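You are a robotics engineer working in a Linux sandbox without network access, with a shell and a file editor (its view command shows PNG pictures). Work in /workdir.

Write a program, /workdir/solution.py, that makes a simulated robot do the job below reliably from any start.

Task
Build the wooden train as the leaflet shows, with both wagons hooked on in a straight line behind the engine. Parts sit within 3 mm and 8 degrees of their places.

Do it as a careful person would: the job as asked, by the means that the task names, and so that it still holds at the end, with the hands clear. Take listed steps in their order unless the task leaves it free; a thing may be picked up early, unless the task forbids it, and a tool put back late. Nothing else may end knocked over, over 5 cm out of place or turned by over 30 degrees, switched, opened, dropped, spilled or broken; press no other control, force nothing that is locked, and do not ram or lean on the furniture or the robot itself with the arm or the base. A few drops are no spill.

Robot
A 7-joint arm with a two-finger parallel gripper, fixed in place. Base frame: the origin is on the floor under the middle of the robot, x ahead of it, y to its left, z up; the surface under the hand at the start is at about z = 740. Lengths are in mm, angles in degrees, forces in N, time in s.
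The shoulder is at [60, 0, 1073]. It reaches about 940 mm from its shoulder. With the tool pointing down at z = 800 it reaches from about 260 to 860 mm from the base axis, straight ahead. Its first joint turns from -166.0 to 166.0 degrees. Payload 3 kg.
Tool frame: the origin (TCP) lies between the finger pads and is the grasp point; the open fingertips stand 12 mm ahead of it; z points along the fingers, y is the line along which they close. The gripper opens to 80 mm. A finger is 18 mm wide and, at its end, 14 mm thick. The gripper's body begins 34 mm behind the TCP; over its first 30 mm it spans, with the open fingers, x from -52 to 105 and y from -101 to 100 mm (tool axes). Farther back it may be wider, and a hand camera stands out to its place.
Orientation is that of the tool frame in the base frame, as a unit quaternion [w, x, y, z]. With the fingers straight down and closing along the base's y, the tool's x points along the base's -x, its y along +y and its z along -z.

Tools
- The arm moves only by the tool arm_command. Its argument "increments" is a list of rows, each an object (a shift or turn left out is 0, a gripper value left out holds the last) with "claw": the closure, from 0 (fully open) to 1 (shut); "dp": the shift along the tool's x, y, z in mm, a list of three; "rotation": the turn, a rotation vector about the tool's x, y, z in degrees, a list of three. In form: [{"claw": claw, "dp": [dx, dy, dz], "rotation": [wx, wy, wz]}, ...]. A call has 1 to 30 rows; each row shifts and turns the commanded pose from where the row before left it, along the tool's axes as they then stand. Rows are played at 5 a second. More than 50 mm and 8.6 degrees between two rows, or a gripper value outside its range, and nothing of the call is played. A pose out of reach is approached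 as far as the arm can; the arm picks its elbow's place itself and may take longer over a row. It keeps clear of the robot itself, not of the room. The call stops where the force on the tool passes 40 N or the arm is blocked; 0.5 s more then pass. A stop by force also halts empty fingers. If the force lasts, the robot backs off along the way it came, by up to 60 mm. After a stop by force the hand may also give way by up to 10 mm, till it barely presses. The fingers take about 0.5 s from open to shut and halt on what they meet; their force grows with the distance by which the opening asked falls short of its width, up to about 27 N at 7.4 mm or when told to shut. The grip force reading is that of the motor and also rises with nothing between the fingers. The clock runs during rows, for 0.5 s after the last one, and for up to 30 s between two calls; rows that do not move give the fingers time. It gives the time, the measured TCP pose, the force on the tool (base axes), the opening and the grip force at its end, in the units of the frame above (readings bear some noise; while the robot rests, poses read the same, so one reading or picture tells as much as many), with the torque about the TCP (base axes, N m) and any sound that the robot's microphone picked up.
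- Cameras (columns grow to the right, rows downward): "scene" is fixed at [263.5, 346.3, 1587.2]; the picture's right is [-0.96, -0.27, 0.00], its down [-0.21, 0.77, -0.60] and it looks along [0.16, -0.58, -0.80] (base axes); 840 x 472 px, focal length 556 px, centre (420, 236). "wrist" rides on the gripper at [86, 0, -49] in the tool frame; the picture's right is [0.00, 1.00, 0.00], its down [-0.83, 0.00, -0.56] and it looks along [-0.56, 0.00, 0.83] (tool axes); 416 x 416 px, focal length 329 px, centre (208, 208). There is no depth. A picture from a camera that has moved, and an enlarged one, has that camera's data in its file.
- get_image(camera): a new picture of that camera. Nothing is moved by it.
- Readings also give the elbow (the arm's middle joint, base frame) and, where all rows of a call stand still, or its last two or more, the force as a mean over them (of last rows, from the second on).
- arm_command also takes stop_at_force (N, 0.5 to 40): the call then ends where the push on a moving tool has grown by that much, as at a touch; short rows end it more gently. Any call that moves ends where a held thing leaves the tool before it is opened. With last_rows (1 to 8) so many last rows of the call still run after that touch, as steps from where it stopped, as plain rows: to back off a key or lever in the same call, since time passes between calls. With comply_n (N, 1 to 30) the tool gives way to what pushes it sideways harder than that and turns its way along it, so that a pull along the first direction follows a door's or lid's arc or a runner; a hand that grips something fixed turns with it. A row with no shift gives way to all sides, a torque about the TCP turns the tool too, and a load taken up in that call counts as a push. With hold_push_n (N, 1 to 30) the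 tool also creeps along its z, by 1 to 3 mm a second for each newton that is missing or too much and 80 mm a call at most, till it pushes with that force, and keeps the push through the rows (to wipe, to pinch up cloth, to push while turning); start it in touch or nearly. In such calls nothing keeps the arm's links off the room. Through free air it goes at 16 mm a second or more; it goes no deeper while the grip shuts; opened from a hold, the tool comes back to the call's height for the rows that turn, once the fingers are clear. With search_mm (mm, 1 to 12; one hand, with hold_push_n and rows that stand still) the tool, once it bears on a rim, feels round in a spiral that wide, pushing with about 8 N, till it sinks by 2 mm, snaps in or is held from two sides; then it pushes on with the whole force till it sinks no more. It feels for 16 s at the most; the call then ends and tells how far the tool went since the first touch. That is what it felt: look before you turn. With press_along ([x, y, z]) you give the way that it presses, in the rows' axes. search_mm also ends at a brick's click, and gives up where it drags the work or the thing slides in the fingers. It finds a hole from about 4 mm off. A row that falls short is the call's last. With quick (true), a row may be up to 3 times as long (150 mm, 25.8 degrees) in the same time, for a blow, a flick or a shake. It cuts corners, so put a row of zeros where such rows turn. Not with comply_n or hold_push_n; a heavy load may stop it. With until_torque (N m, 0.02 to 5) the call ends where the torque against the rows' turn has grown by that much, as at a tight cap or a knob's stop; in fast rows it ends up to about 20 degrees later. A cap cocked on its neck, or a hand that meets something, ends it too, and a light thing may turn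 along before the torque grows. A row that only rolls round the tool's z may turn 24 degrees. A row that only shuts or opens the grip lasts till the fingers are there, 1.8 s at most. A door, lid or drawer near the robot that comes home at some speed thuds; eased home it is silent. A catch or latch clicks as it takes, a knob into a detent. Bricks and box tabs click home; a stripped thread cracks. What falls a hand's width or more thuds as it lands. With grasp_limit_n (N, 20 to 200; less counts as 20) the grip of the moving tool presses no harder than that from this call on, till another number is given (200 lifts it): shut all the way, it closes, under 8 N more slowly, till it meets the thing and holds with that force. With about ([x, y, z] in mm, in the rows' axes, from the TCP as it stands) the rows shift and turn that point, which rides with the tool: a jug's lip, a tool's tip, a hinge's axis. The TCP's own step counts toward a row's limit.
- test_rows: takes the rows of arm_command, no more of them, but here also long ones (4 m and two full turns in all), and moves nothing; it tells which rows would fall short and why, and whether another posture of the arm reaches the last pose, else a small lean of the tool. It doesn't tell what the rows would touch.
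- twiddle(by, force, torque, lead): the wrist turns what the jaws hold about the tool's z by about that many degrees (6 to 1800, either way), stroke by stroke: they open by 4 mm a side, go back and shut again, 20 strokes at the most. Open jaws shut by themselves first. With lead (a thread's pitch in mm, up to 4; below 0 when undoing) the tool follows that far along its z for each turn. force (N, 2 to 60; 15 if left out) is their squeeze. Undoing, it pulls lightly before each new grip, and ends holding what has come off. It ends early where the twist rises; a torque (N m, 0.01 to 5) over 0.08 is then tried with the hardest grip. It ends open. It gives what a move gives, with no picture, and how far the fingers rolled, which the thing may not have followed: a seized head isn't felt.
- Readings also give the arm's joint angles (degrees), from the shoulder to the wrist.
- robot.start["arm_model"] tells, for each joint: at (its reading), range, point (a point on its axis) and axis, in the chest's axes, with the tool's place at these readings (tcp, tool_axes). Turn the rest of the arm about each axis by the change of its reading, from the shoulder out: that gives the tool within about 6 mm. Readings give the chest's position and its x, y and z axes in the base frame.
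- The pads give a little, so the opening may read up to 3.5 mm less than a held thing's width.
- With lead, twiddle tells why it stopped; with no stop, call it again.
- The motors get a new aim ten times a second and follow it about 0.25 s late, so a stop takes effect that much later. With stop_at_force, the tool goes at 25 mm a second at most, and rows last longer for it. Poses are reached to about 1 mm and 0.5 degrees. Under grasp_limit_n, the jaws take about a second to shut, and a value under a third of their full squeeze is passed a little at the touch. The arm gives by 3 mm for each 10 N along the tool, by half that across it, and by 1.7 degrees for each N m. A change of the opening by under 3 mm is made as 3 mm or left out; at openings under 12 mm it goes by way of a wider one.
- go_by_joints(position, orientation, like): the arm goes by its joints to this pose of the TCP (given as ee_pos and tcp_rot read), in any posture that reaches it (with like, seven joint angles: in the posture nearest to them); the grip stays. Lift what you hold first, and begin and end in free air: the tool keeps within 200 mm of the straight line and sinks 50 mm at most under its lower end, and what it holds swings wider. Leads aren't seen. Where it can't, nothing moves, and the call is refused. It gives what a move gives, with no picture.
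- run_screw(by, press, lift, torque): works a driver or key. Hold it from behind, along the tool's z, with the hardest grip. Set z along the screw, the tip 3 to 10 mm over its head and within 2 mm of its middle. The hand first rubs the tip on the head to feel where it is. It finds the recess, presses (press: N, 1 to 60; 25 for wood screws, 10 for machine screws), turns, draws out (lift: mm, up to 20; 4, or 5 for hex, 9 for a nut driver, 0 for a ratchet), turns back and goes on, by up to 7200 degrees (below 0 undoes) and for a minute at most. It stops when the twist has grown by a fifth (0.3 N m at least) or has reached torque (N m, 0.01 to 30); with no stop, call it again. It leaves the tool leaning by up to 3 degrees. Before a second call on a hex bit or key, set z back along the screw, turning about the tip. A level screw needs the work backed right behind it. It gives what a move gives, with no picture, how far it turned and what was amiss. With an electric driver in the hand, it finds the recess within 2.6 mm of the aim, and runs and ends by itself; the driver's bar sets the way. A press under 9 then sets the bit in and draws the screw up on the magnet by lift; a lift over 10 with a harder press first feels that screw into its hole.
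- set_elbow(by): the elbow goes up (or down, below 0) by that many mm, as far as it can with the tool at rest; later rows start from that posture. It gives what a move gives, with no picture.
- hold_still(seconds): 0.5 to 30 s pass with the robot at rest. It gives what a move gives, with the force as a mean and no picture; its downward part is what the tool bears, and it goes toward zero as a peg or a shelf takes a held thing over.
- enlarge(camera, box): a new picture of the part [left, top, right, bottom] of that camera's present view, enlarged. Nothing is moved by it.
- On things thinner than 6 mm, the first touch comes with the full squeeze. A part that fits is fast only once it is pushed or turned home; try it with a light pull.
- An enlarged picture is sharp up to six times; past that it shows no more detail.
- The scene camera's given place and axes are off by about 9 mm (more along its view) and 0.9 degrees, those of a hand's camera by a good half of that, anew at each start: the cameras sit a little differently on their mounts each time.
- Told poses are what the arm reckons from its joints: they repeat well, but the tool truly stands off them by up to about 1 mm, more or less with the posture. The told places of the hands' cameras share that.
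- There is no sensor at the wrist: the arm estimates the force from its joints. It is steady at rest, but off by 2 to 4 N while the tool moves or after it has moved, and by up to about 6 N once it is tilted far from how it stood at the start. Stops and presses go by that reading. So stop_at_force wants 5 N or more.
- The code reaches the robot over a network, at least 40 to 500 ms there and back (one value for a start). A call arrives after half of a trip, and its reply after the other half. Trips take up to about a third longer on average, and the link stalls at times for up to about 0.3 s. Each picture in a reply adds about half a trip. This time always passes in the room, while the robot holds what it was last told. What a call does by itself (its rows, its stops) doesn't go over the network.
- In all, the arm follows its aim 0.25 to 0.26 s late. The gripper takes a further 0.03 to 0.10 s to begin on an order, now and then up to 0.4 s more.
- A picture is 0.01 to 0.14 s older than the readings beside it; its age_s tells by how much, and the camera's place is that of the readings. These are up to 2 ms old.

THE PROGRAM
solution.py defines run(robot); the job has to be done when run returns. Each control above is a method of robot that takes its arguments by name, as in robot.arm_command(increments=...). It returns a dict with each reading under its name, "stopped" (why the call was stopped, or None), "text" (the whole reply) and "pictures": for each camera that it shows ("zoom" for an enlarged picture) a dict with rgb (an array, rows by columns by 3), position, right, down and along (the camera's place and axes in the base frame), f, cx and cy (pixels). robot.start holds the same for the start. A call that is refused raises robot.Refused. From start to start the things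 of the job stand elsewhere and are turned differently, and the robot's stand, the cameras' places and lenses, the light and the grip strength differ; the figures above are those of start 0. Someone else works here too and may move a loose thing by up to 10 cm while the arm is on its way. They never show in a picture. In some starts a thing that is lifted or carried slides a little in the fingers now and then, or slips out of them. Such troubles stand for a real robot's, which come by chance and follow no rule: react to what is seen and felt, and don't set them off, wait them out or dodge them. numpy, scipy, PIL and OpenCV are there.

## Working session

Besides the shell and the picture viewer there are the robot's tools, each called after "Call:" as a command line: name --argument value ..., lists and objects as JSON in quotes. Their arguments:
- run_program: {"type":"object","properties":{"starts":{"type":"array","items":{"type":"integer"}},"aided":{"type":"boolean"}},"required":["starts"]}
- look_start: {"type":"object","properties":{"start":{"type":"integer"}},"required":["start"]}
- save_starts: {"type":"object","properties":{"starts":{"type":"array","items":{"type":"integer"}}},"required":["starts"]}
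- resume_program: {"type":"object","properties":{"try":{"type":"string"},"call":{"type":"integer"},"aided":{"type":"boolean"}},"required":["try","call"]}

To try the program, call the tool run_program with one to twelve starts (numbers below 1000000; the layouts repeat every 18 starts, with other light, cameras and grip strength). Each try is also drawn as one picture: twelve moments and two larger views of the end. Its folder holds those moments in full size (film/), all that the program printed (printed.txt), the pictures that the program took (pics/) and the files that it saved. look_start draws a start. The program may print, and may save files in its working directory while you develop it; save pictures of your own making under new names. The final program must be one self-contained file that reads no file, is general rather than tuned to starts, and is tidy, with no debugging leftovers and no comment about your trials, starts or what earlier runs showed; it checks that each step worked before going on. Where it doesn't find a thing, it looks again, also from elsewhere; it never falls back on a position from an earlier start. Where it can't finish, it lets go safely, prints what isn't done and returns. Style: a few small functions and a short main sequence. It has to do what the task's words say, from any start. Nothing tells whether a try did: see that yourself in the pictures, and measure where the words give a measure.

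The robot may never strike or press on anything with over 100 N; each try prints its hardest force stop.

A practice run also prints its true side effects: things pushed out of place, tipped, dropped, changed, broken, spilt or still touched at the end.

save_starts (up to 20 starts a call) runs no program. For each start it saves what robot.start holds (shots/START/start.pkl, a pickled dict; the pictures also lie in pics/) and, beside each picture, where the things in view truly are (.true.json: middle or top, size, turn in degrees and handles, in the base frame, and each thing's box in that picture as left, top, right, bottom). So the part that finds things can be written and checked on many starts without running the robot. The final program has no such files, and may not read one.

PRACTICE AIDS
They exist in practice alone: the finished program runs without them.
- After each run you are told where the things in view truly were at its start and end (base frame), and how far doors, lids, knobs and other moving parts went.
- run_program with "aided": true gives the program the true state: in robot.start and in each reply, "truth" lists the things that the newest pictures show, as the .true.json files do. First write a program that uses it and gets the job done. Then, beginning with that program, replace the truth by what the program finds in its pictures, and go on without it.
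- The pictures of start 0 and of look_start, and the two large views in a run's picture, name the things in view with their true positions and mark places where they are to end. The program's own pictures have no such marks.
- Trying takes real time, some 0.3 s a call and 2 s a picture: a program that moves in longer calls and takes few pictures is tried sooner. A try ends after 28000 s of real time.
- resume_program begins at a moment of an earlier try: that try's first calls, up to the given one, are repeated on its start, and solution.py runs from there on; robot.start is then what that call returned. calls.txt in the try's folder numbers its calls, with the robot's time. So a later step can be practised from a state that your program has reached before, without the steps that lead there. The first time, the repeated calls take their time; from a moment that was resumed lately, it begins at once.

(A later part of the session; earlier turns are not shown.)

View /workdir/dev/a.png

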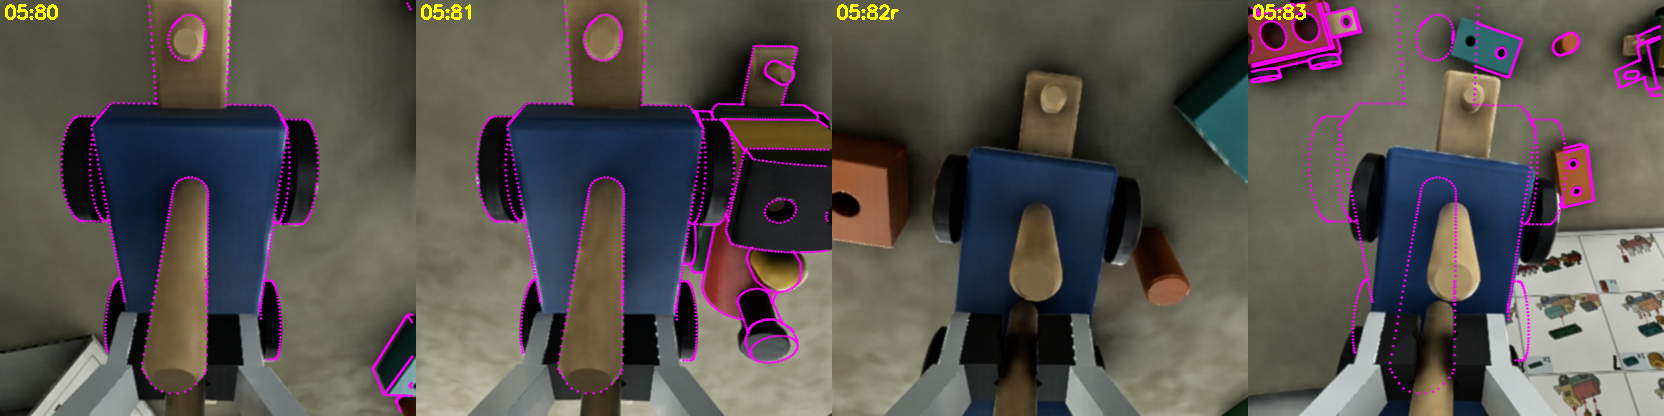

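```bash
cd /workdir; wc -l src/*.py; cat src/70_job.py
```

```text
    33 src/00_head.py
   159 src/10_geometry.py
   215 src/20_parts.py
    25 src/25_steps.py
   227 src/30_vision.py
   376 src/35_find.py
   156 src/40_arm.py
   481 src/50_plan.py
   341 src/60_eyes.py
   261 src/70_job.py
  2274 total


# ---------------------------------------------------------------- the job

def approach(hand, mark, place, wary):
    """Bring the tool to place(), which follows the mark as it is measured in each new picture."""
    views = []
    for _ in range(4):
        views.append(hand.look())
        if mark and hand.sight(mark, hand.arm.tool) > 0.25:
            before = mark.pose
            hand.locate(mark, views[:1] + views[1:][-1:])
            if max(differ(before, mark.pose)) > 8:
                raise Trouble(f'the {mark.name} has moved')
        elif mark:
            hand.glimpse(mark, views[-1])
        if wary and len(views) == 1:
            hand.watch(views[0])
        hand.arm.catch_up(views[-1].tool)
        distance, angle = differ(hand.arm.aim, place())
        if distance < 2 and angle < 1.5:
            break
        hand.close_in(place())
    return place()


def descend(arm, above, depth):
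    """Go straight down from a pose close by, till a touch; returns the way that was left."""
    arm.follow([above] + line(above, raised(above, -depth), 4), stop_at_force=7)
    return arm.aim[2, 3] - above[2, 3] + depth


def reach(hand, move, wary, leeway=0):
    """Bring the fingers down to a thing; with a leeway, till they touch at about that height."""
    thing, grasp = move.thing, move.grasp
    thing.pose = move.start
    over = bounds(*thing.body)[0, 1, 2] - (thing.pose @ grasp.tool)[2, 3] + 24

    def place():
        return raised(thing.pose @ grasp.tool, over)

    grasp.cost += 10
    hand.arm.jaws(grasp.opening)
    hand.travel(raised(place(), 55))
    if descend(hand.arm, approach(hand, thing, place, wary), over + leeway) > 2 * leeway + 2.5:
        raise Trouble(f'the fingers met something on their way down to the {thing.name}')


def pick(hand, move, wary):
    thing = move.thing
    reach(hand, move, wary)
    out = unit(UP + (thing.kind.rest(thing.pose) == 0) * thing.pose[:3, 2])
    hand.take(thing, move.grasp)
    hand.check(hand.arm.move(shift(*45 * out) @ hand.arm.aim, 20, rest=1))
    hand.look()
    move.grasp.cost -= 10 * (not hand.unsure)


def drag(hand, move, wary):
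    """Press lightly on a thing, and slide it to where the fingers get round it."""
    reach(hand, move, wary, 5)
    hand.layout.lose(move.thing)
    hand.check(hand.arm.rub(move.goal[:3, 3] - move.start[:3, 3], 5))


def nestle(hand, engine, goal, points):
    """Ease a part into the round boiler, and press it on lightly in the lean that it rests in.

    Let go upright, it would topple against the wall of its hole, and could spring out.
    """
    seat = pose(goal[:3, 3], (0, 0, heading(engine.pose)))

    def way(lean, heights):
        return [raised(leaned(seat, lean * ramp(z, 10, 0)) @ inv(seat) @ goal, z) for z in heights]

    lean = min(8, -8, key=lambda lean: hand.held.grasp.bother(*way(lean, [0]), points, LEEWAY))
    for force, heights in ((7, (20, 20, *np.arange(17, 4, -1.5))), (15, np.arange(3.7, -2.5, -1))):
        if hand.arm.follow([T @ inv(hand.hold) for T in way(lean, heights)], stop_at_force=force):
            break


def lower(hand, mark, goal, entry, press, wary):
    """Put the held thing down at goal(), from `entry` above it; returns how high it stayed."""
    above = approach(hand, mark, lambda: raised(goal(), entry + 6) @ inv(hand.hold), wary)
    points = cloud(hand.layout.bodies())
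    if mark and (hand.unsure or np.isinf(hand.held.grasp.bother(goal(), points, LEEWAY))):
        raise Trouble(f'the {hand.held.name} has slid too far in the fingers')
    if mark and any(hand.held.kind.rocks):
        nestle(hand, mark, goal(), points)
    else:
        descend(hand.arm, above, entry + 6 + press)
    hand.look()
    foot = EYE if hand.held.kind.turn == 360 else (0, 0, 0)
    return apply(hand.held.pose, foot)[2] - apply(goal(), foot)[2]


def release(hand, rise):
    hand.let_go()
    hand.check(hand.arm.move(raised(hand.arm.aim, rise), 25, rest=1))


def park(hand, goal, wary):
    thing = hand.held
    hand.travel(raised(goal, 60) @ inv(hand.hold))
    if lower(hand, None, lambda: goal, 14, 3, wary) > 6.5 and not hand.unsure:
        raise Trouble(f'the {thing.name} met something on its way down to the table')
    release(hand, 80)
    hand.locate(thing, [hand.look()])


def insert(hand, carrier, goal, wary):
    """Bring the held thing into its seat on a vehicle, and let go."""
    thing, (_, _, place, entry) = hand.held, STEPS[hand.layout.todo[0]]
    seat = inv(carrier.pose) @ goal
    press = 0.5 if thing.kind.turn < 360 and abs(place[0]) > 50 else 4
    for attempt in range(3):
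        hand.travel(hand.vantage(carrier, raised(carrier.pose @ seat, entry + 6) @ inv(hand.hold)))
        hand.layout.doubt(carrier)
        gap = lower(hand, carrier, lambda: carrier.pose @ seat, entry, press, wary and not attempt)
        if gap < (7 if thing.kind.turn == 360 else 2.5):
            return release(hand, entry + 55)
        hand.check(hand.arm.move(raised(hand.arm.aim, entry + 25 - gap), 3, rest=1))
    raise Trouble(f'the {thing.name} does not go into its seat')


def mount(hand, goal, wary):
    layout, thing, step = hand.layout, hand.held, hand.layout.todo[0]
    carrier, = layout.named(STEPS[step][1])
    insert(hand, carrier, goal, wary)
    view = hand.look()
    if thing.kind.turn == 360:
        hand.locate(thing, [view])
        if not hooked(thing, layout.seat(step), [view], layout.bodies(thing)):
            raise Trouble(f'the {thing.name} is not hooked on')
        return layout.attach(step, thing, carrier)
    layout.attach(step, thing, carrier)
    hand.locate(carrier, [view])
    if not any(thing.kind.rocks) and hand.in_order(carrier, view):
        layout.unchecked.remove(carrier)


def advance(hand, wary):
    """Put the next part on the train, or move one that is in the way."""
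    layout = hand.layout
    if hand.held:
        move, final = layout.parking(hand.held), False
        if not move.thing:
            raise Trouble(f'no place to put the {hand.held.name} down')
    else:
        move, final = layout.next_move()
        if not move.grasp:
            hand.locate(move.thing, hand.close_up(move.thing, move.thing.pose[:3, 3]))
            raise Trouble(f'no way to move the {move.thing.name}')
        if not move.grasp.width:
            return drag(hand, move, wary)
        pick(hand, move, wary)
    (mount if final else park)(hand, move.goal, wary)
    if not layout.todo:
        layout.doubt(*[thing for thing in layout.things if thing.load])


def straddle(hand, part, seat):
    """Bring the open fingers to both sides of a seated part's top, with the camera on it."""
    hand.arm.jaws(50)
    poses = [seat @ pose((0, 0, ROCKERS[part.name][0]), (0, 0, azimuth)) @ spin(y=180 + tilt)
             for azimuth, tilt in ((180, 12), (180, 24), (0, 24), (180, 0), (0, 12), (0, 0))]
    T = next((T for T in poses if hand.fits(T, 4) and hand.fits(raised(T, 45), 4)), None)
    if T is None:
        raise NoWay(f'no way to the {part.name}')
    hand.travel(raised(T, 45))
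    hand.check(hand.arm.move(T, 10, rest=1))


def nudge(hand, part, seat, blockers):
    """If a part leans too far, push it upright a hair at a time. True if it was touched."""
    arm, start = hand.arm, hand.arm.aim
    lean, T = hand.lean(part, seat, blockers)
    print(f'The {part.name} leans by {abs(lean):.1f} degrees.')
    if abs(lean) < 6.5:
        return False
    side = np.sign(lean) * seat[:3, 1]
    leaning, upright = (arm.width / 2 - ((apply(P, part.shape.skin) - start[:3, 3]) @ side).max()
                        for P in (T, seat))
    for way in np.arange(leaning - 1.5, upright + 2, 0.3):
        hand.check(arm.move(shift(*-way * side) @ start, 3, rest=1))
        if np.sign(lean) * hand.lean(part, seat, blockers)[0] < ROCKERS[part.name][1]:
            break
    hand.check(arm.move(start, 2, rest=8))
    return True


def straighten(hand):
    """Right the first of the dome and the chimney that leans too far; False if neither does."""
    engine, = hand.layout.named('engine')
    seats = {part.name: (part, seat, others) for part, seat, others in hand.seats(engine)}
    for part, seat, others in map(seats.get, ROCKERS):
        straddle(hand, part, seat)
        touched = nudge(hand, part, seat, others)
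        hand.check(hand.arm.move(raised(hand.arm.aim, 45), 10, rest=1))
        if touched:
            hand.layout.doubt(engine)
            return True
    return False


def recover(hand):
    """Get clear after a trouble, and see where things are now."""
    tool, held = hand.arm.tool, hand.held
    hand.rise(110)
    if hand.dropped:
        held.pose, held.perched = tool @ hand.hold, True
        hand.let_go()
        hand.layout.lose(held)
    if not hand.held:
        hand.arm.jaws(80)
    hand.review(np.r_[tool[:2, 3], TABLE])


def finish(hand):
    """Raise the hand from the finished train, and say how that stands."""
    hand.rise(150)
    kinks = ', '.join(STEPS[step][0] for step in hand.layout.kinks())
    print(f'Not done: not in line: {kinks}.' if kinks else 'The train is built.')


def give_up(hand):
    """Put down what is held, and say what is not done."""
    for _ in range(3):
        with suppress(Trouble):
            hand.rise(110)
            if hand.held:
                recover(hand) if hand.dropped else advance(hand, False)
    left = ', '.join(STEPS[step][0] for step in hand.layout.todo)
    print(f'Not done: {left or "the last check"}.')


def run(robot):
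    hand, troubles, troubled, wary = Hand(robot), [], False, True
    for _ in range(150):
        layout = hand.layout
        try:
            if layout.area is None:
                hand.survey(45 + 15 * min(len(troubles), 2))
            elif troubled or layout.lacking and not hand.held:
                recover(hand)
            elif layout.unchecked and not hand.held:
                hand.inspect(layout.unchecked[0])
            elif layout.todo:
                step = layout.todo[0]
                advance(hand, wary)
                wary = wary or step in layout.placed
            elif not straighten(hand):
                return finish(hand)
            troubled = False
        except Trouble as trouble:
            print(f'Trouble: {trouble}.')
            troubles.append((str(trouble), len(layout.placed)))
            troubled, wary = True, False
            if len(troubles) > 30 or troubles.count(troubles[-1]) > 5:
                break
    give_up(hand)
```

```bash
cd /workdir; cat src/60_eyes.py
```

```text
# ---------------------------------------------------------------- keeping track of things

class Hand:
    """The arm with its camera and what it holds, moving among the things of a layout."""

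    def __init__(self, robot):
        self.arm, self.layout = Arm(robot), Layout()
        self.sample = robot.start['pictures']['wrist']
        self.mount = inv(self.arm.tool) @ View(self.sample).told
        self.correction, self.tint = np.eye(4), None
        self.held, self.anchor, self.unsure = None, None, False
        overview = View(robot.start['pictures']['scene'])
        self.middle = polar(overview.ground(overview.centre))[0]

    @property
    def hold(self):
        """The held thing's pose in the tool frame."""
        return inv(self.held.grasp.tool)

    def view(self, picture, width):
        view = View(picture, self.correction, tint=self.tint)
        view.tool = view.told @ inv(self.mount)
        view.cover = [(hand_shape(round(width)), view.tool)]
        if self.held:
            self.measure_hold(view)
            view.cover.append(self.held.body)
        return view

    def look(self):
        return self.view(self.arm.picture(), self.arm.width)

    def take(self, thing, grasp):
        """Shut the fingers on a thing."""
        self.arm.jaws(0)
        width = self.arm.width
        if not 4 < width < grasp.width + 6:
            self.arm.jaws(grasp.opening)
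            raise Trouble(f'the fingers missed the {thing.name}')
        self.held, self.anchor, self.unsure = thing, inv(self.arm.tool) @ thing.pose, False
        self.anchor[1, 3] = inv(grasp.tool)[1, 3] + grasp.aside
        width = grasp.width if width > grasp.width - 5 else width
        thing.grasp, thing.perched = Grasp(inv(self.anchor), width, play=grasp.play), False

    @property
    def dropped(self):
        return self.held and self.arm.width < 0.6 * self.held.grasp.width

    def measure_hold(self, view):
        """Measure how the held thing sits in the fingers: as it was taken, unless it has slid."""
        held, blockers = self.held, self.layout.bodies()
        if self.dropped:
            raise Trouble(f'the {held.name} has left the fingers')
        held.pose = view.tool @ self.hold
        shown, bare = (visible_edges(*held.body, view, bodies)[1] for bodies in (blockers, []))
        if shown < (0.6 if held.shape.radius > 30 else 0.9) * bare:
            return
        axes = spin(z=heading(spin(z=-90) @ view.tool @ spin(z=90)))

        def attempt(x, z, tilt, twirl, spread):
            start = view.tool @ spin(y=tilt) @ self.anchor @ spin(z=twirl)
            T, support, _ = fit(held.shape, shift(*axes[:3, :3] @ (x, 0, z)) @ start, [view],
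                                blockers, spread, axes, (4, 3, 2, 1.5, 1, 0.7, 0.7))
            return support - 0.002 * norm((x, z, tilt, twirl), 1), T

        support, T = attempt(0, 0, 0, 0, (0.1, 1, 0.5, 0.3, 0.3, 1))
        moved = max(differ(view.tool @ self.anchor, T)) > 2
        if support < 0.7 or moved:
            twirls = (0, 8, -8, 16, -16, 24, -24) if held.grasp.width < 12 else (0,)
            starts = product((0, 6, -6), (0, -6, -12), (0, 10, -10), twirls)
            slid, there = max((attempt(*start, (0.3, 1, 3, 0.5, 4, len(twirls) ** 0.7))
                               for start in starts), key=lambda entry: entry[0])
            if slid > 0.5 and (slid > support + 0.08 or moved):
                support, T, self.anchor = slid, there, inv(view.tool) @ there
        self.unsure = support < 0.5
        if not self.unsure:
            held.pose, held.grasp.tool = T, inv(T) @ view.tool

    def let_go(self):
        self.arm.jaws(self.held.grasp.opening)
        self.held.grasp = self.held = None

    def boxes(self):
        """The hand and what it holds."""
        boxes = hand_boxes(max(self.arm.width, self.arm.opening))
        return np.vstack([boxes, bounds(self.held.shape, self.hold)]) if self.held else boxes

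    def fits(self, T, least):
        clear = room(cloud(self.layout.bodies()), T, self.boxes(), least).min() >= least
        return clear and np.isfinite(strain(T))

    def check(self, stopped):
        if stopped:
            raise Trouble(f'the arm stopped: {stopped}')

    def travel(self, T):
        way = route(self.arm.aim, T, cloud(self.layout.bodies()), self.boxes())
        self.check(self.arm.follow(way, rest=1))
        if self.arm.adrift or abs(self.arm.reply['joint angles'][2]) > 25:
            self.check(self.arm.jump(T))

    def close_in(self, T):
        """Go to a pose near by: straight if that is free, else across first and then down."""
        start, level = self.arm.aim, raised(T, self.arm.aim[2, 3] - T[2, 3])
        direct = line(start, T, 25)
        free = level[2, 3] < T[2, 3] + 30 or all(self.fits(step, 5) for step in direct[:-2])
        way = direct if free else line(start, level) + line(level, T, 25)
        self.check(self.arm.follow(way, rest=1))

    def rise(self, height):
        """Go straight up till the hand and what it holds are that high above the table."""
        start = self.arm.aim
        end = aloft(start, start[2, 3] + TABLE + height - lowest(start, self.boxes()))
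        if end[2, 3] > start[2, 3] + 5:
            self.check(self.arm.move(end, 20))

    def viewpoint(self, point, distance, roll, lean):
        """The tool pose, leaning about the fingers' line, from which the camera sees a point:
        in the middle of its picture, or in a corner that the held thing leaves free."""
        T = hand_pose(*polar(point), point[2], roll) @ spin(y=lean)
        ray = np.array((0.4, -0.4, 1.2) if self.held else (0, 0, 1))
        return T @ shift(*-apply(self.mount, distance * ray))

    def sight(self, thing, T):
        """The share of a thing's edges that the camera would see with the tool at T."""
        view = View(self.sample, cover=[(hand_shape(round(self.arm.width)), T)])
        view.pose = T @ self.mount @ self.correction
        view.cover += [(self.held.shape, T @ self.hold)] if self.held else []
        return visible_edges(*thing.body, view, self.layout.bodies(thing))[1]

    def vantage(self, thing, T):
        """A free tool pose not far over T from which a thing shows well."""
        forward, toward = (unit(v * (1, 1, 0)) for v in (-T[:3, 0], thing.pose[:3, 3] - T[:3, 3]))
        offsets = [35 * forward, 0 * forward, 70 * forward] + [d * toward for d in (60, 110, 160)]
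        offsets += [130 * toward + aside * np.cross(UP, toward) for aside in (-80, 80)]
        stands = [raised(shift(*offset) @ T, rise) for rise in (65, 110) for offset in offsets]
        merits = [min(self.sight(thing, stand), 0.6) - differ(stand, T)[0] / 1500 - 0.002 * i
                  if self.fits(stand, 15) else -9 for i, stand in enumerate(stands)]
        return stands[np.argmax(merits)]

    def look_at(self, point, count, stands):
        """Views of a point from the first few free ones of the stands (roll, lean, distance)."""
        views = []
        for roll, lean, distance in stands:
            T = self.viewpoint(point, distance, roll, lean)
            if len(views) < count and lowest(T, self.boxes()) > TABLE + 100 and self.fits(T, 25):
                with suppress(NoWay):
                    self.travel(T)
                    views.append(self.look())
        return views

    def locate(self, thing, views):
        """Measure where a thing is, near to where it was."""
        blockers = self.layout.bodies(thing)
        if thing.perched:
            score, T = presence(thing, thing.pose, views, blockers, (1, 1, 0.5, 1, 1, 1))
        else:
            score, T = standing(thing, views, blockers)
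        if score is not None and score < 0.52:
            self.layout.lose(thing)
            raise Trouble(f'the {thing.name} is not where it was')
        thing.pose = right_way_up(thing.kind, T, views, blockers, 1)

    def glimpse(self, thing, view):
        """Refine the pose of a thing of which only a corner shows."""
        T, support, _ = fit(*thing.body, [view], self.layout.bodies(thing), flat(1, 0.3),
                            reaches=(3, 2, 1.5, 1))
        if support > 0.7:
            thing.pose = T

    def watch(self, view):
        """See that no loose thing has come to stand near the hand. Black may be a shadow."""
        layout = self.layout
        colours = {thing.kind.colour for thing in layout.things if thing.loose} - {'black'}
        for place in strangers(view, colours, layout.bodies()) if colours else ():
            if (norm(place[:2] - view.tool[:2, 3]) < 170 and layout.outside(place[None, :2])[0] < 0
                    and norm(cloud(layout.fixtures)[:, :2] - place[:2], axis=1).min() > 25):
                raise Trouble('something is in the way')

    def seats(self, carrier):
        """For each part of a vehicle: the part, its seat, and the bodies that may hide it."""
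        bodies = self.layout.bodies(carrier) + [(carrier.kind.shape, carrier.pose)]
        return [(part, carrier.pose @ seat,
                 bodies + [(p.shape, carrier.pose @ s) for p, s in carrier.load if p is not part])
                for part, seat in carrier.load]

    def in_order(self, carrier, view):
        """Does the view leave no doubt about those parts of a vehicle that it shows?"""
        scores = [at_home(part, seat, [view], others) for part, seat, others in self.seats(carrier)]
        return all(score is None or score > 0.6 for score in scores)

    def inspect(self, carrier):
        """Measure a vehicle from several sides, and see that its parts sit in their seats."""
        side = heading(carrier.pose) - polar(carrier.pose[:3, 3])[0] + 90
        rolls = sorted(((side + turn + 135) % 360 - 135 for turn in (0, 180, 50, 230, -50, 130)),
                       key=lambda roll: abs(np.sin(np.radians(roll - side))))
        views = self.look_at(apply(carrier.pose, (0, 0, 50)), 3,
                             [(roll, lean, 210) for lean in (0, 25) for roll in rolls])
        self.locate(carrier, views or [self.look()])
        self.layout.unchecked.remove(carrier)
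        for part, seat, others in reversed(self.seats(carrier)):
            T = seat if carrier.buries(part) else whereabouts(part, seat, views, others)
            if T is not seat:
                print(f'Trouble: the {part.name} is not in its seat.')
                self.layout.detach(part, carrier)
                if T is not None:
                    self.layout.found(part, T, perched=True)
        for step in self.layout.kinks():
            wagon = self.layout.placed[step]
            if wagon.name == 'milk wagon' or not wagon.load:
                print(f'Trouble: the {wagon.name} is not hooked on in line.')
                self.layout.unhook(step)

    def lean(self, part, seat, blockers):
        """A part's lean toward its seat's y and its pose, measured in an enlarged picture."""
        view, middle = View(self.sample), apply(seat, part.shape.centre + 5 * UP)
        view.pose = self.arm.tool @ self.mount @ self.correction
        half = int(27 * view.scale(middle))
        at = view.project(middle).clip(half, view.size - half).astype(int)
        picture = self.arm.enlargement(np.r_[at - half, at + half].tolist())
        view = View(picture, self.correction, [(hand_shape(round(self.arm.width)), self.arm.tool)])
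        fits = [fit(part.shape, T, [view], blockers, (1, 1, 0.3, 10, 0.3, 0.1), seat,
                    (2.5, 2, 1.5, 1, 0.7, 0.5, 0.4, 0.3)) for T in rocked(part, seat)]
        T, support, _ = max(fits, key=lambda entry: entry[1])
        if support < 0.3 or not seated(part, T, seat):
            self.layout.doubt(*self.layout.named('engine'))
            raise Trouble(f'the {part.name} does not show in its seat')
        return -twist(inv(seat) @ T)[3], T

    def sweep(self, span):
        """Pictures of the table from high up, in two arcs round the base."""
        side, pictures = (1 if polar(self.arm.aim[:3, 3])[0] < self.middle else -1), []
        for radius, lean, step, way in ((400, -30, 25, side), (620, -14, 15, -side)):
            for azimuth in np.linspace(-span, span, 1 + round(2 * span / step)):
                T = hand_pose(self.middle + way * azimuth, radius, 1060, 0, lean)
                if self.arm.aim[2, 3] < 1000:
                    self.travel(T)
                else:
                    self.check(self.arm.jump(T))
                pictures.append((self.arm.picture(), self.arm.width))
        if self.tint is None:
            self.tint = commonest_tint([picture for picture, _ in pictures])
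        return [self.view(*entry) for entry in pictures]

    def calibrate(self, engine, survey):
        """Look at the engine from all sides to learn where the camera truly sits on the hand."""
        fixtures, views, poses = self.layout.fixtures, [], []
        for stand in ((-80, 0, 200), (-20, 25, 260), (40, 0, 160), (100, -15, 220), (170, 15, 200),
                      (0, -10, 170), (70, 25, 200), (-60, 20, 170), (20, 15, 200), (130, 25, 240)):
            for view in self.look_at(apply(engine.pose, (0, 0, 40)), len(views) < 5, [stand]):
                rough = [T for T in guesses(engine, np.eye(4), view, open_pixels(view, fixtures))
                         if max(differ(T, engine.pose)) < 30]
                fits = [fit(engine.shape, T, [view], [], (5, 5, 3, 1, 1, 4), reaches=ROUGH)
                        for T in rough + [engine.pose]]
                T, support, _ = max(fits, key=lambda entry: entry[1])
                if support > 0.7:
                    views, poses = views + [view], poses + [T]
        if len(views) < 3:
            raise Trouble('the engine does not show from close by')
        T, correction, miss = reconcile(engine.shape, poses, views)
        if miss > 4:
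            raise Trouble('the views of the engine disagree')
        engine.pose, self.correction = calibrate(engine.shape, T, correction, views, fixtures)
        for view in survey:
            view.pose = view.told @ self.correction
        return views

    def spot(self, thing, views, rests, hints=()):
        """Note where a missing thing is, if the views show it."""
        blockers = self.layout.bodies()
        for score, T in find(thing, views, blockers, rests, hints)[:1]:
            if score > 0.55:
                self.layout.found(thing, right_way_up(thing.kind, T, views, blockers, T[2, 2]))
        return thing not in self.layout.missing

    def close_up(self, thing, place):
        stands = [(roll, lean, 170 + thing.shape.radius + back)
                  for back, lean, roll in product((0, 100), (5, 25, -15), (0, 90, -80, 170))]
        return self.look_at(place, 3, stands) or [self.look()]

    def search(self, thing, views):
        """Look from close by at the places where the views seem to show a missing thing."""
        rests = thing.kind.rests
        leads = [T for score, T in find(thing, views, self.layout.bodies(), rests) if score > 0.45]
        for _ in range(2):
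            if leads:
                place = apply(leads[0], thing.shape.centre)
                if self.spot(thing, self.close_up(thing, place), rests, leads[:1]):
                    return
                leads = [T for T in leads if norm(apply(T, thing.shape.centre) - place) > 40]

    def search_anyhow(self, thing, views):
        """Look for a missing part that lies on other things, or in an unusual way."""
        layout, blockers = self.layout, self.layout.bodies()
        places = np.vstack([cloud([t.body for t in layout.things if not t.grasp]) + 11 * UP,
                            np.insert(layout.grid(-60), 2, TABLE + 20, 1)])
        peak = colour_peak(thing.kind.colour, places, views, blockers)
        near = np.vstack([places[norm(places - peak, axis=1) < 40], peak])
        fits = list(askew(thing, near, self.close_up(thing, peak), blockers))
        if fits:
            layout.found(thing, max(fits, key=lambda entry: entry[0])[1], perched=True)

    def survey(self, span):
        """Find the leaflet and the parts."""
        self.layout = layout = Layout()
        views = self.sweep(span)
        layout.fixtures[1:] = background(find_leaflet(leaflet(), views))
        if not self.spot(layout.missing[0], views, [np.eye(4)]):
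            raise Trouble('cannot find the engine')
        views += self.calibrate(layout.things[0], views)
        stand = find_leaflet(leaflet(), views)
        layout.fixtures[1:] = background(stand)
        for thing in list(layout.missing):
            self.spot(thing, views, [np.eye(4)])
        corners = apply(stand, [(0, -210, 0), (0, 210, 0)])
        points = np.vstack([cloud([thing.body for thing in layout.things]), corners])
        layout.area = ConvexHull(points[:, :2])

    def review(self, point):
        """Look round a point, and then farther afield, till every part is accounted for.

        A long search is left for when the hand is empty.
        """
        layout, views = self.layout, []
        for span in (0, 45, 75):
            views += self.sweep(span) if span else self.look_at(point, 3, (
                (0, 15, 340), (70, 20, 340), (-70, 20, 340), (0, 0, 340), (140, 30, 340)))
            for thing in [t for t in layout.things if t is not self.held]:
                blockers = layout.bodies(thing)
                frees = [open_pixels(view, blockers) for view in views]
                score, shown = likeness(thing.kind.colour, *thing.body, views, frees, blockers)
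                if thing.perched or shown > 0.5 and score < 0.55:
                    layout.lose(thing)
            for thing in list(layout.missing):
                self.search(thing, views)
            for thing in [t for t in layout.lacking if span and not t.load]:
                self.search_anyhow(thing, views)
            if not layout.lacking or span and self.held:
                return
        raise Trouble(f'cannot find: {", ".join(thing.name for thing in layout.lacking)}')
```

```bash
cd /workdir; cat src/50_plan.py
```

```text
# ---------------------------------------------------------------- room and reach

Move = namedtuple('Move', 'cost thing grasp start goal')
NO_MOVE = Move(np.inf, None, None, None, None)


class Thing:
    """A part or vehicle; `load` lists (part, seat) of what it bears, `grasp` how it is held.

    It is `loose` till it is in its place, and `perched` if it stands askew above that place.
    """

    def __init__(self, name, kind, T=None):
        self.name, self.kind, self.shape, self.pose = name, kind, kind.shape, T
        self.load, self.grasp, self.loose = [], None, bool(kind.grips) and name != 'engine'
        self.perched = False

    @property
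    def body(self):
        return self.shape, self.pose

    def buries(self, part):
        """Does a part of the load lie under another one, which thus vouches for it?"""
        x, _, z = dict(self.load)[part][:3, 3]
        return any(seat[2, 3] > z and abs(seat[0, 3] - x) < 38 for _, seat in self.load)

    def bear(self, load):
        self.load = load
        self.shape = self.kind.shape.joined([(part.shape, seat) for part, seat in load])


def cloud(bodies):
    return np.vstack([apply(T, shape.skin) for shape, T in bodies]).astype(np.float32)


def gaps(points, T, boxes, enough=25.0):
    """For boxes given in the frame T, the distance (up to `enough`) to the nearest point."""
    found = np.full(len(boxes), float(enough))
    for i, (low, high) in enumerate(boxes):
        middle, half = apply(T, (low + high) / 2), (high - low) / 2
        extent = np.abs(T[:3, :3]) @ (half + enough)
        near = points[points[:, 2] > middle[2] - extent[2]]
        near = near[np.abs(near[:, 0] - middle[0]) < extent[0]]
        near = near[np.abs(near[:, 1] - middle[1]) < extent[1]]
        found[i] = (np.abs((near - middle) @ T[:3, :3]) - half).max(1).min(initial=enough)
    return found


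def lowest(T, boxes):
    """The height of the boxes' lowest corner."""
    return min(apply(T, boxes.mean(1))[:, 2] - np.ptp(boxes, axis=1) @ np.abs(T[2, :3]) / 2)


def around(points, T, reach=330):
    return points[norm(points[:, :2] - T[:2, 3], axis=1) < reach]


def room(points, T, boxes, enough):
    """Like gaps, for the hand's boxes and the arm's wrist."""
    wrist = apply(inv(T), SHOULDER + posture(T)[1]) + np.array([[[-55] * 3, [55] * 3]])
    return gaps(points, T, np.vstack([boxes, wrist]), enough)


class Grasp:
    """A way to hold a thing: the tool's pose in the thing's frame, and the jaws' widths.

    The jaws open by `play` more than the width. A hand that stands `aside` slides the thing to
    its middle as it shuts. With a width of 0 the fingers stay shut, and drag the thing by its top.
    """

    def __init__(self, tool, width, cost=0.0, play=13, aside=0.0):
        self.tool, self.width, self.cost = tool @ shift(y=aside), width, cost
        self.play, self.aside = play, aside
        self.opening = min(width + play + 2 * abs(aside), 80) if width else 0
        self.boxes = hand_boxes(self.opening)

    def variants(self, slides):
        """This grasp, and its awkward forms for tight places."""
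        sides = (-1, 1) if slides and 30 < self.width < 56 else ()
        return [self, Grasp(self.tool, self.width, self.cost + 55, play=7)] + [
            Grasp(self.tool, self.width, self.cost + 90, 10, side * (35 - self.width / 2))
            for side in sides]

    def bother(self, T, points, leeway=0.0):
        """The cost of using the grasp on the thing at T, among these obstacles."""
        tool = T @ self.tool
        if lowest(tool, self.boxes) < TABLE + 1.5 - leeway:
            return np.inf
        cost = max(strain(tool, leeway), strain(raised(tool, 60), leeway))
        if np.isfinite(cost):
            free = room(points, tool, self.boxes, 12)
            cost += np.sum(100 / free - 100 / 12) if free.min() > 2 - leeway / 2 else np.inf
        return cost


def upright_grasps(kind):
    for (point, azimuths, width, cost), tilt in product(kind.grips, TILTS):
        for azimuth in azimuths if kind.turn else (0,):
            tool = pose(point, (0, 0, azimuth)) @ spin(y=180 + tilt)
            depth = np.clip((30 - abs(tilt)) / 1.5, -10, 0)
            yield Grasp(tool @ shift(z=depth), width, cost + abs(tilt))


def fallen_grasps(kind, rest):
    """Grasps by which a fallen thing can be raised, and rough ones to get it out of a corner."""
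    lying, heights = kind.rests[rest], kind.falls[rest - 1][1]
    for azimuth, width in sorted({(a, grip[2]) for grip in kind.grips for a in grip[1]}):
        if abs(spin(z=azimuth)[:3, 1] @ lying[2, :3]) < 0.05:
            for z, tilt in product(heights, range(-180, 180, 3)):
                tool = pose((0, 0, z), (0, 0, azimuth)) @ spin(y=180 + tilt) @ shift(z=-4)
                lean = between((lying @ tool)[:3, 2], -UP)
                if lean < 60:
                    yield Grasp(tool, width, (lean + abs(tilt) + z - heights[0]) / 2)
    for azimuth, tilt in product(ACROSS + ALONG if kind.turn else AROUND, (0, 20, -20, 42)):
        low, high = bounds(kind.shape, spin(z=-azimuth) @ lying)[0]
        middle = (*(low + high)[:2] / 2, max(14, high[2] - 22))
        if high[1] - low[1] < 70:
            tool = inv(lying) @ spin(z=azimuth) @ pose(middle, (0, 180 + tilt, 0))
            yield Grasp(tool, high[1] - low[1], 100 + abs(tilt))


@lru_cache(maxsize=None)
def grasps(kind, shape, rest):
    """The ways to hold a thing that lies in a rest, with the hand clear of it and of the table."""
    found, lying = [], kind.rests[rest]
    plain = fallen_grasps(kind, rest) if rest else upright_grasps(kind)
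    for grasp in chain(*[grasp.variants(rest == 0 and kind.turn < 360) for grasp in plain]):
        lack = max(0, 2 - lowest(lying @ grasp.tool, grasp.boxes))
        grasp.tool = shift(*lack * lying[2, :3]) @ grasp.tool
        if lack < 4 and gaps(shape.skin, grasp.tool, grasp.boxes, 2).min() > 1.5:
            found.append(grasp)
    return found


@lru_cache(maxsize=None)
def drags(kind, shape, rest):
    """The ways to set the shut fingers on top of a thing that lies in a rest."""
    found, lying = [], kind.rests[rest]
    body = shape.skin[shape.paint == COLOURS.index(kind.colour)]
    top = inv(lying) @ shift(*apply(lying, body.mean(0))[:2], bounds(shape, lying)[0, 1, 2])
    for tilt, roll in product((0, 12, -12, 24, -24), range(0, 360, 30)):
        tool = top @ spin(z=roll) @ spin(y=180 + tilt) @ shift(-tilt / 5, 0, -12)
        found.append(Grasp(tool, 0, abs(tilt) / 2))
    return found


def alike(kind, T):
    """The turns of a pose about the vertical that make no difference to a thing."""
    angles = range(0, 360, 360 if kind.rest(T) else kind.turn or 15)
    return [pose(T[:3, 3], (0, 0, angle)) @ shift(*-T[:3, 3]) @ T
            for angle in (kind.entry if kind.entry and T[2, 3] > TABLE + 50 else angles)]


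def best_move(thing, goal, points):
    """The cheapest way to move a thing to a goal among obstacles; with no goal, to pick it up."""
    kind = thing.kind
    if thing.grasp:
        goals = alike(kind, thing.pose if goal is None else goal)
        costs = [0 if goal is None else thing.grasp.bother(T, points, LEEWAY - 1) for T in goals]
        return Move(min(costs), thing, thing.grasp, thing.pose, goals[np.argmin(costs)])
    rest, here, best = kind.rest(thing.pose), around(points, thing.pose), NO_MOVE
    start = thing.pose if thing.perched else kind.grounded(thing.pose)
    starts = [start] if kind.turn or rest else [start @ spin(z=turn) for turn in AROUND]
    goals, there = (starts, None) if goal is None else (alike(kind, goal), around(points, goal))
    for grasp in sorted(grasps(kind, thing.shape, rest), key=lambda grasp: grasp.cost):
        if grasp.cost >= best.cost or lowest(goals[0] @ grasp.tool, grasp.boxes) < TABLE:
            continue
        costs = np.array([[grasp.cost + grasp.bother(T, here)] for T in starts])
        if goal is not None and costs.min() < best.cost:
            first, last = ([hand_terms(T @ grasp.tool)[3] for T in Ts] for Ts in (starts, goals))
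            costs = costs + [grasp.bother(T, there) for T in goals]
            costs += np.abs(np.subtract.outer(first, last)) / 60
        i, j = np.unravel_index(costs.argmin(), costs.shape)
        if costs[i, j] < best.cost:
            best = Move(costs[i, j], thing, grasp, starts[i], goals[j])
    return best


def seatable(thing, goal, points):
    """Is there any grasp by which a thing can be put at a goal?"""
    ways = product(grasps(thing.kind, thing.shape, 0), alike(thing.kind, goal))
    return any(np.isfinite(grasp.bother(T, points)) for grasp, T in ways)


def stances(thing):
    """Ways to let go of a thing over the origin, with their costs; upright is best.

    Where the hand can't turn a fallen thing all the way, it may be let go a little short. As a
    last resort, a held thing is put down as it hangs from the upright hand.
    """
    kind, up = thing.kind, thing.pose[2, :3]
    if thing.grasp:
        hanging = spin(y=180) @ inv(thing.grasp.tool)
        yield 500, landed(thing.shape, shift(*-hanging[:3, 3]) @ hanging)
    for rest in kind.rests[:1 if up[2] > 0.9 else None]:
        if rest[2, 2] < -0.2 and rest is not kind.rests[kind.rest(thing.pose)]:
            continue
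        axis, cost = np.cross(rest[2, :3], up), 200 * (1 - rest[2, 2]) ** 2
        for share in (0, 0.5, 1) if norm(axis) > 0.4 else (0,):
            leaning = rest @ spin(*-share * (kind.lean if rest[2, 2] > 0.9 else 14) * unit(axis))
            yield cost + 20 * share, landed(thing.shape, leaning)


def turns(kind, stance):
    """The headings worth trying for a thing that is put down in a stance."""
    return range(0, 360 if kind.rest(stance) else max(kind.turn, 1), 45)


def aloft(T, z):
    """A pose raised to the height z, or as near to it as the arm gets."""
    lack = z - T[2, 3]
    while lack > 0 and np.isinf(strain(raised(T, lack))):
        lack -= 5
    return raised(T, max(lack, 0))


def through(leg, *corners):
    """The poses along legs (lines or arcs) from each corner to the next."""
    return [T for a, b in zip(corners, corners[1:]) if not np.allclose(a, b) for T in leg(a, b)]


def route(start, end, points, boxes):
    """Poses from one place to another: up, round the base at the least clear height, and down."""
    ends = hand_terms(start), hand_terms(end)
    ways = sorted(product((2000, 560, 430), range(0, 331, 30)), key=lambda w: w[1] + 6e4 / w[0])
    for least, (radius, rise) in product((15, 6), ways):
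        z = max(start[2, 3], end[2, 3]) + rise
        first, last = aloft(start, z), aloft(end, z)
        inner = [hand_pose(t[0], radius, z, *t[3:]) for t in ends if t[1] > radius]
        level = through(arc, first, *inner, last)
        if z < 1150 and all(np.isfinite(strain(T, LEEWAY))
                            and room(points, T, boxes, least).min() >= least for T in level):
            return through(line, start, first) + level + through(line, last, end) or [end]
    raise NoWay('no clear way for the hand')


class Layout:
    """Where everything is, and what to move next."""

    def __init__(self):
        self.kinds, self.things, self.area, self.placed = catalogue(), [], None, {}
        self.unchecked = []
        self.missing = [Thing(name, kind) for name, kind in self.kinds.items()
                        for _ in range(max(1, [step[0] for step in STEPS].count(name)))]
        self.fixtures = [(Shape([('white', lathe([(105, 0), (105, 450)]))]), shift(60, 0, TABLE))]

    @property
    def todo(self):
        return [step for step in range(len(STEPS)) if step not in self.placed]

    @property
    def lacking(self):
        """Those of the missing things that the train needs."""
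        return [thing for thing in self.missing if thing.kind.grips]

    def attach(self, step, thing, carrier):
        """Note that a step is done, which is yet to be checked."""
        self.placed[step], thing.loose = thing, False
        if thing.kind.turn < 360:
            carrier.bear(carrier.load + [(thing, shift(*STEPS[step][2]))])
            self.things.remove(thing)
        self.doubt(carrier)

    def doubt(self, *vehicles):
        self.unchecked += [vehicle for vehicle in vehicles if vehicle not in self.unchecked]

    def detach(self, thing, carrier):
        """Note that a part is not in its seat after all."""
        self.placed = {step: part for step, part in self.placed.items() if part is not thing}
        carrier.bear([entry for entry in carrier.load if entry[0] is not thing])
        thing.loose = True
        self.missing.append(thing)

    def unhook(self, step):
        """Note that a wagon has to be hooked on again, and that its load has to come off first."""
        wagon = self.placed.pop(step)
        wagon.loose = True
        for part, seat in wagon.load:
            self.detach(part, wagon)
            self.found(part, wagon.pose @ seat, perched=True)

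    def named(self, name):
        return [thing for thing in self.things + self.missing if thing.name == name]

    def lose(self, thing):
        """Note that a thing is not where it was thought to be.

        A part that was perched over its seat is taken to have slid in, till a look tells better.
        """
        step = next((step for step in self.todo if STEPS[step][0] == thing.name), None)
        perched, thing.perched = thing.perched and thing.kind.turn < 360, False
        if perched:
            carrier, = self.named(STEPS[step][1])
            if norm(apply(carrier.pose, STEPS[step][2])[:2] - thing.pose[:2, 3]) < 60:
                return self.attach(step, thing, carrier)
        self.things.remove(thing)
        self.missing.append(thing)
        if thing.load:
            self.doubt(thing)

    def found(self, thing, T, perched=False):
        """Note where a thing is. The corner that is kept out of begins well beyond it."""
        thing.pose, thing.perched = T, perched
        self.missing.remove(thing)
        self.things.append(thing)
        corner, where = self.fixtures[1]
        self.fixtures[1] = corner, where @ shift(max(0, (inv(where) @ T)[0, 3] + 130))

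    def bodies(self, *but):
        return self.fixtures + [t.body for t in self.things if t not in but and not t.grasp]

    def seat(self, step):
        """Where the part of a step belongs, as the train stands now."""
        _, carrier, place, _ = STEPS[step]
        if self.named(carrier)[0].loose:
            return self.seat([s[0] for s in STEPS].index(carrier)) @ shift(*place)
        return self.named(carrier)[0].pose @ shift(*place)

    def coming(self, until):
        """The bodies that the train gains before a step."""
        return [(self.kinds[STEPS[step][0]].shape, self.seat(step))
                for step in self.todo if step < until]

    def kinks(self):
        """The steps whose wagons are out of line with the vehicles that they are hooked on to."""
        return [step for step, thing in self.placed.items()
                if thing.kind.turn == 360 and not coupled(thing.pose, self.seat(step))]

    def next_move(self):
        """The move that does the next step, or one that makes room for it; and which it is."""
        step = self.todo[0]
        goal = self.seat(step)
        part = min(self.named(STEPS[step][0]), key=lambda t: norm(t.pose[:2, 3] - goal[:2, 3]))
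        move = best_move(part, goal, cloud(self.bodies(part)))
        for parking in self.preparations(part, step, move.cost):
            if parking.thing:
                return parking, False
        return move._replace(thing=part), True

    def preparations(self, part, step, cost):
        """Moves that are due before a step, or that would make it cost less."""
        goal, loose = self.seat(step), [thing for thing in self.things if thing.loose]
        now, new = self.bodies(*loose), self.coming(step + 1)
        if not self.placed:
            yield self.shunting(*self.named('engine'), now)
        for thing in loose:
            if thing is not part and norm(thing.pose[:2, 3] - goal[:2, 3]) < 250:
                before, after = (best_move(thing, None, cloud(b)).cost for b in (now, now + new))
                covered = gaps(cloud([thing.body]), goal, bounds(part.shape))[0] < 12
                if covered or after > max(40, before + 20):
                    yield self.parking(thing)
                    yield self.dragging(thing)
        fallen = part.kind.rest(part.pose) > 0
        if fallen and (cost > 100 or any(part.kind.rocks)):
            yield self.parking(part)
        if cost > 50:
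            yield self.clearing(part, goal, cost - 30)
        if cost > 80 and seatable(part, goal, cloud(now)):
            parking = NO_MOVE if fallen else self.parking(part)
            yield parking if parking.cost < cost - 20 else NO_MOVE
            yield self.dragging(part) if np.isinf(cost) else NO_MOVE

    def shunting(self, engine, fixed):
        """A small turn of the engine, if the train that is to come needs a wider berth."""
        train = apply(inv(engine.pose), cloud(self.coming(len(STEPS))))
        walls, rest = (cKDTree(cloud(bodies)) for bodies in (self.fixtures, fixed))

        def cost(turn):
            points = apply(engine.pose @ spin(z=turn), train[train[:, 0] > 100])
            berth = min(walls.query(points)[0].min(), rest.query(points)[0].min() + 30)
            return abs(turn) + 2 * max(0, 35 - berth)

        turn = min(range(-12, 13, 4), key=cost)
        goal = engine.pose @ spin(z=turn)
        return best_move(engine, goal, cloud(self.bodies(engine))) if turn else NO_MOVE

    def clearing(self, thing, goal, limit, depth=0):
        """The parking of a loose thing without which a move would cost less than the limit."""
        others = [t for t in self.things if t.loose and t is not thing]
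        move = best_move(thing, goal, cloud(self.bodies(thing, *others)))
        if move.cost >= limit or not others:
            return NO_MOVE
        ends = move.start, move.goal
        other = max(others, key=lambda t: sum(move.grasp.bother(T, cloud([t.body])) for T in ends))
        hand = hand_shape(round(move.grasp.opening), None)
        return self.parking(other, [(hand, T @ move.grasp.tool) for T in ends], depth)

    def outside(self, places):
        """How far places lie outside the area that is known to be table."""
        return (places @ self.area.equations[:, :2].T + self.area.equations[:, 2]).max(1)

    def grid(self, margin):
        """Places all over the known table, that far within its bounds."""
        ranges = [np.arange(low, high, 15) for low, high in
                  zip(self.area.min_bound + min(margin, 0), self.area.max_bound - min(margin, 0))]
        places = np.array(list(product(*ranges)))
        return places[self.outside(places) < -margin]

    def spots(self, thing, reserved):
        """Free places on the table within easy reach, away from the train that is to come and
        from other reserved bodies; the best first."""
        size = norm(thing.shape.skin[:, :2], axis=1).max()
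        grid = self.grid(size)
        reserved = list(reserved) + [t.body for t in self.missing if t.pose is not None]
        clouds = cloud(self.bodies(thing)), cloud(self.coming(len(STEPS)) + reserved)
        others, train = (cKDTree(points[points[:, 2] < TABLE + 100][::3, :2]).query(grid)[0] - size
                         for points in clouds)
        radius, way = norm(grid - SHOULDER[:2], axis=1), norm(grid - thing.pose[:2, 3], axis=1)
        berth = 140 if thing.kind.rest(thing.pose) else 60
        cost = (np.maximum(0, berth - others) + np.maximum(0, 90 - train) / 2 + way / 20
                + np.maximum(0, np.abs(radius - 500) - 140) / 2)
        cost[(others < 15) | (train < 25)] = np.inf
        while np.isfinite(cost.min()):
            best = grid[cost.argmin()]
            cost[norm(grid - best, axis=1) < berth / 2] = np.inf
            yield best

    def dragging(self, thing):
        """A drag along the table that gets a thing away from what it lies against."""
        kind, best = thing.kind, NO_MOVE
        if thing.perched:
            return best
        start, rest = kind.grounded(thing.pose), kind.rest(thing.pose)
        points = around(cloud(self.bodies(thing)), start, 450)
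        tree, edge = cKDTree(points), max(self.outside(start[None, :2, 3])[0], -20) + 5

        def berth(T):
            return min(40, tree.query(apply(T, thing.shape.skin), distance_upper_bound=40)[0].min())

        for turn in range(0, 360, 180 if rest and not kind.turn else 45):
            way = (start @ inv(kind.rests[rest]) @ spin(z=turn))[:3, 0]
            path = [shift(*length * way) @ start for length in range(0, 121, 15)]
            berths = [berth(T) for T in path]
            for grasp in drags(kind, thing.shape, rest):
                bother = 200 * max(0, -way @ (start @ grasp.tool)[:3, 2])
                for i, T in enumerate(path):
                    if (bother > best.cost or berths[i] < min(berths[0], 4) - 2
                            or self.outside(T[None, :2, 3])[0] > edge):
                        break
                    bother = max(bother, grasp.cost + grasp.bother(T, points))
                    cost = bother + 5 * i + 4 * (40 - berths[i])
                    if i > 1 and cost < best.cost:
                        best = Move(cost, thing, grasp, start, T)
        return best

    def sequel(self, thing, goal, points):
        """The cost of what comes after putting a thing down: seating it, or else raising it."""
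        parked = Thing(thing.name, thing.kind, thing.kind.grounded(goal))
        if thing.kind.rest(goal) == 0:
            step = max(i for i, s in enumerate(STEPS) if s[0] == thing.name)
            later = cloud(self.bodies(*[t for t in self.things if t.loose]) + self.coming(step))
            return min(300, best_move(parked, self.seat(step), later).cost)
        place = pose((*goal[:2, 3], TABLE), (0, 0, polar(goal[:3, 3])[0]))
        costs = (best_move(parked, place @ spin(z=turn) @ stance, points).cost
                 for _, stance in stances(parked) if 0.3 < stance[2, 2] - parked.pose[2, 2] < 1.3
                 for turn in turns(thing.kind, stance))
        return 300 + next(filter(np.isfinite, costs), 700)

    def parking(self, thing, reserved=(), depth=0):
        """A move to a free place from which the thing can later go to its seat."""
        points, best = cloud(self.bodies(thing)), NO_MOVE
        lifting = best_move(thing, None, points).cost
        if lifting > 90 and depth < 3:
            best = self.clearing(thing, None, lifting - 40, depth + 1)
        if best.thing or np.isinf(lifting):
            return best
        spots = list(islice(self.spots(thing, reserved), 8))
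        choices = [(toll + 12 * rank, pose((*spot, TABLE), (0, 0, polar(spot)[0] + turn)) @ stance)
                   for (toll, stance), (rank, spot) in product(stances(thing), enumerate(spots))
                   for turn in turns(thing.kind, stance)]
        choices.sort(key=lambda choice: choice[0])
        moves = ((toll, best_move(thing, goal, points))
                 for toll, goal in choices if toll + 70 < best.cost)
        for toll, move in islice(((toll, move) for toll, move in moves if move.cost < np.inf), 25):
            cost = toll + move.cost
            cost += self.sequel(thing, move.goal, points) if cost < best.cost else 0
            if cost < best.cost and (cost < 1000 + toll or thing.grasp):
                best = move._replace(cost=cost)
        return best
```

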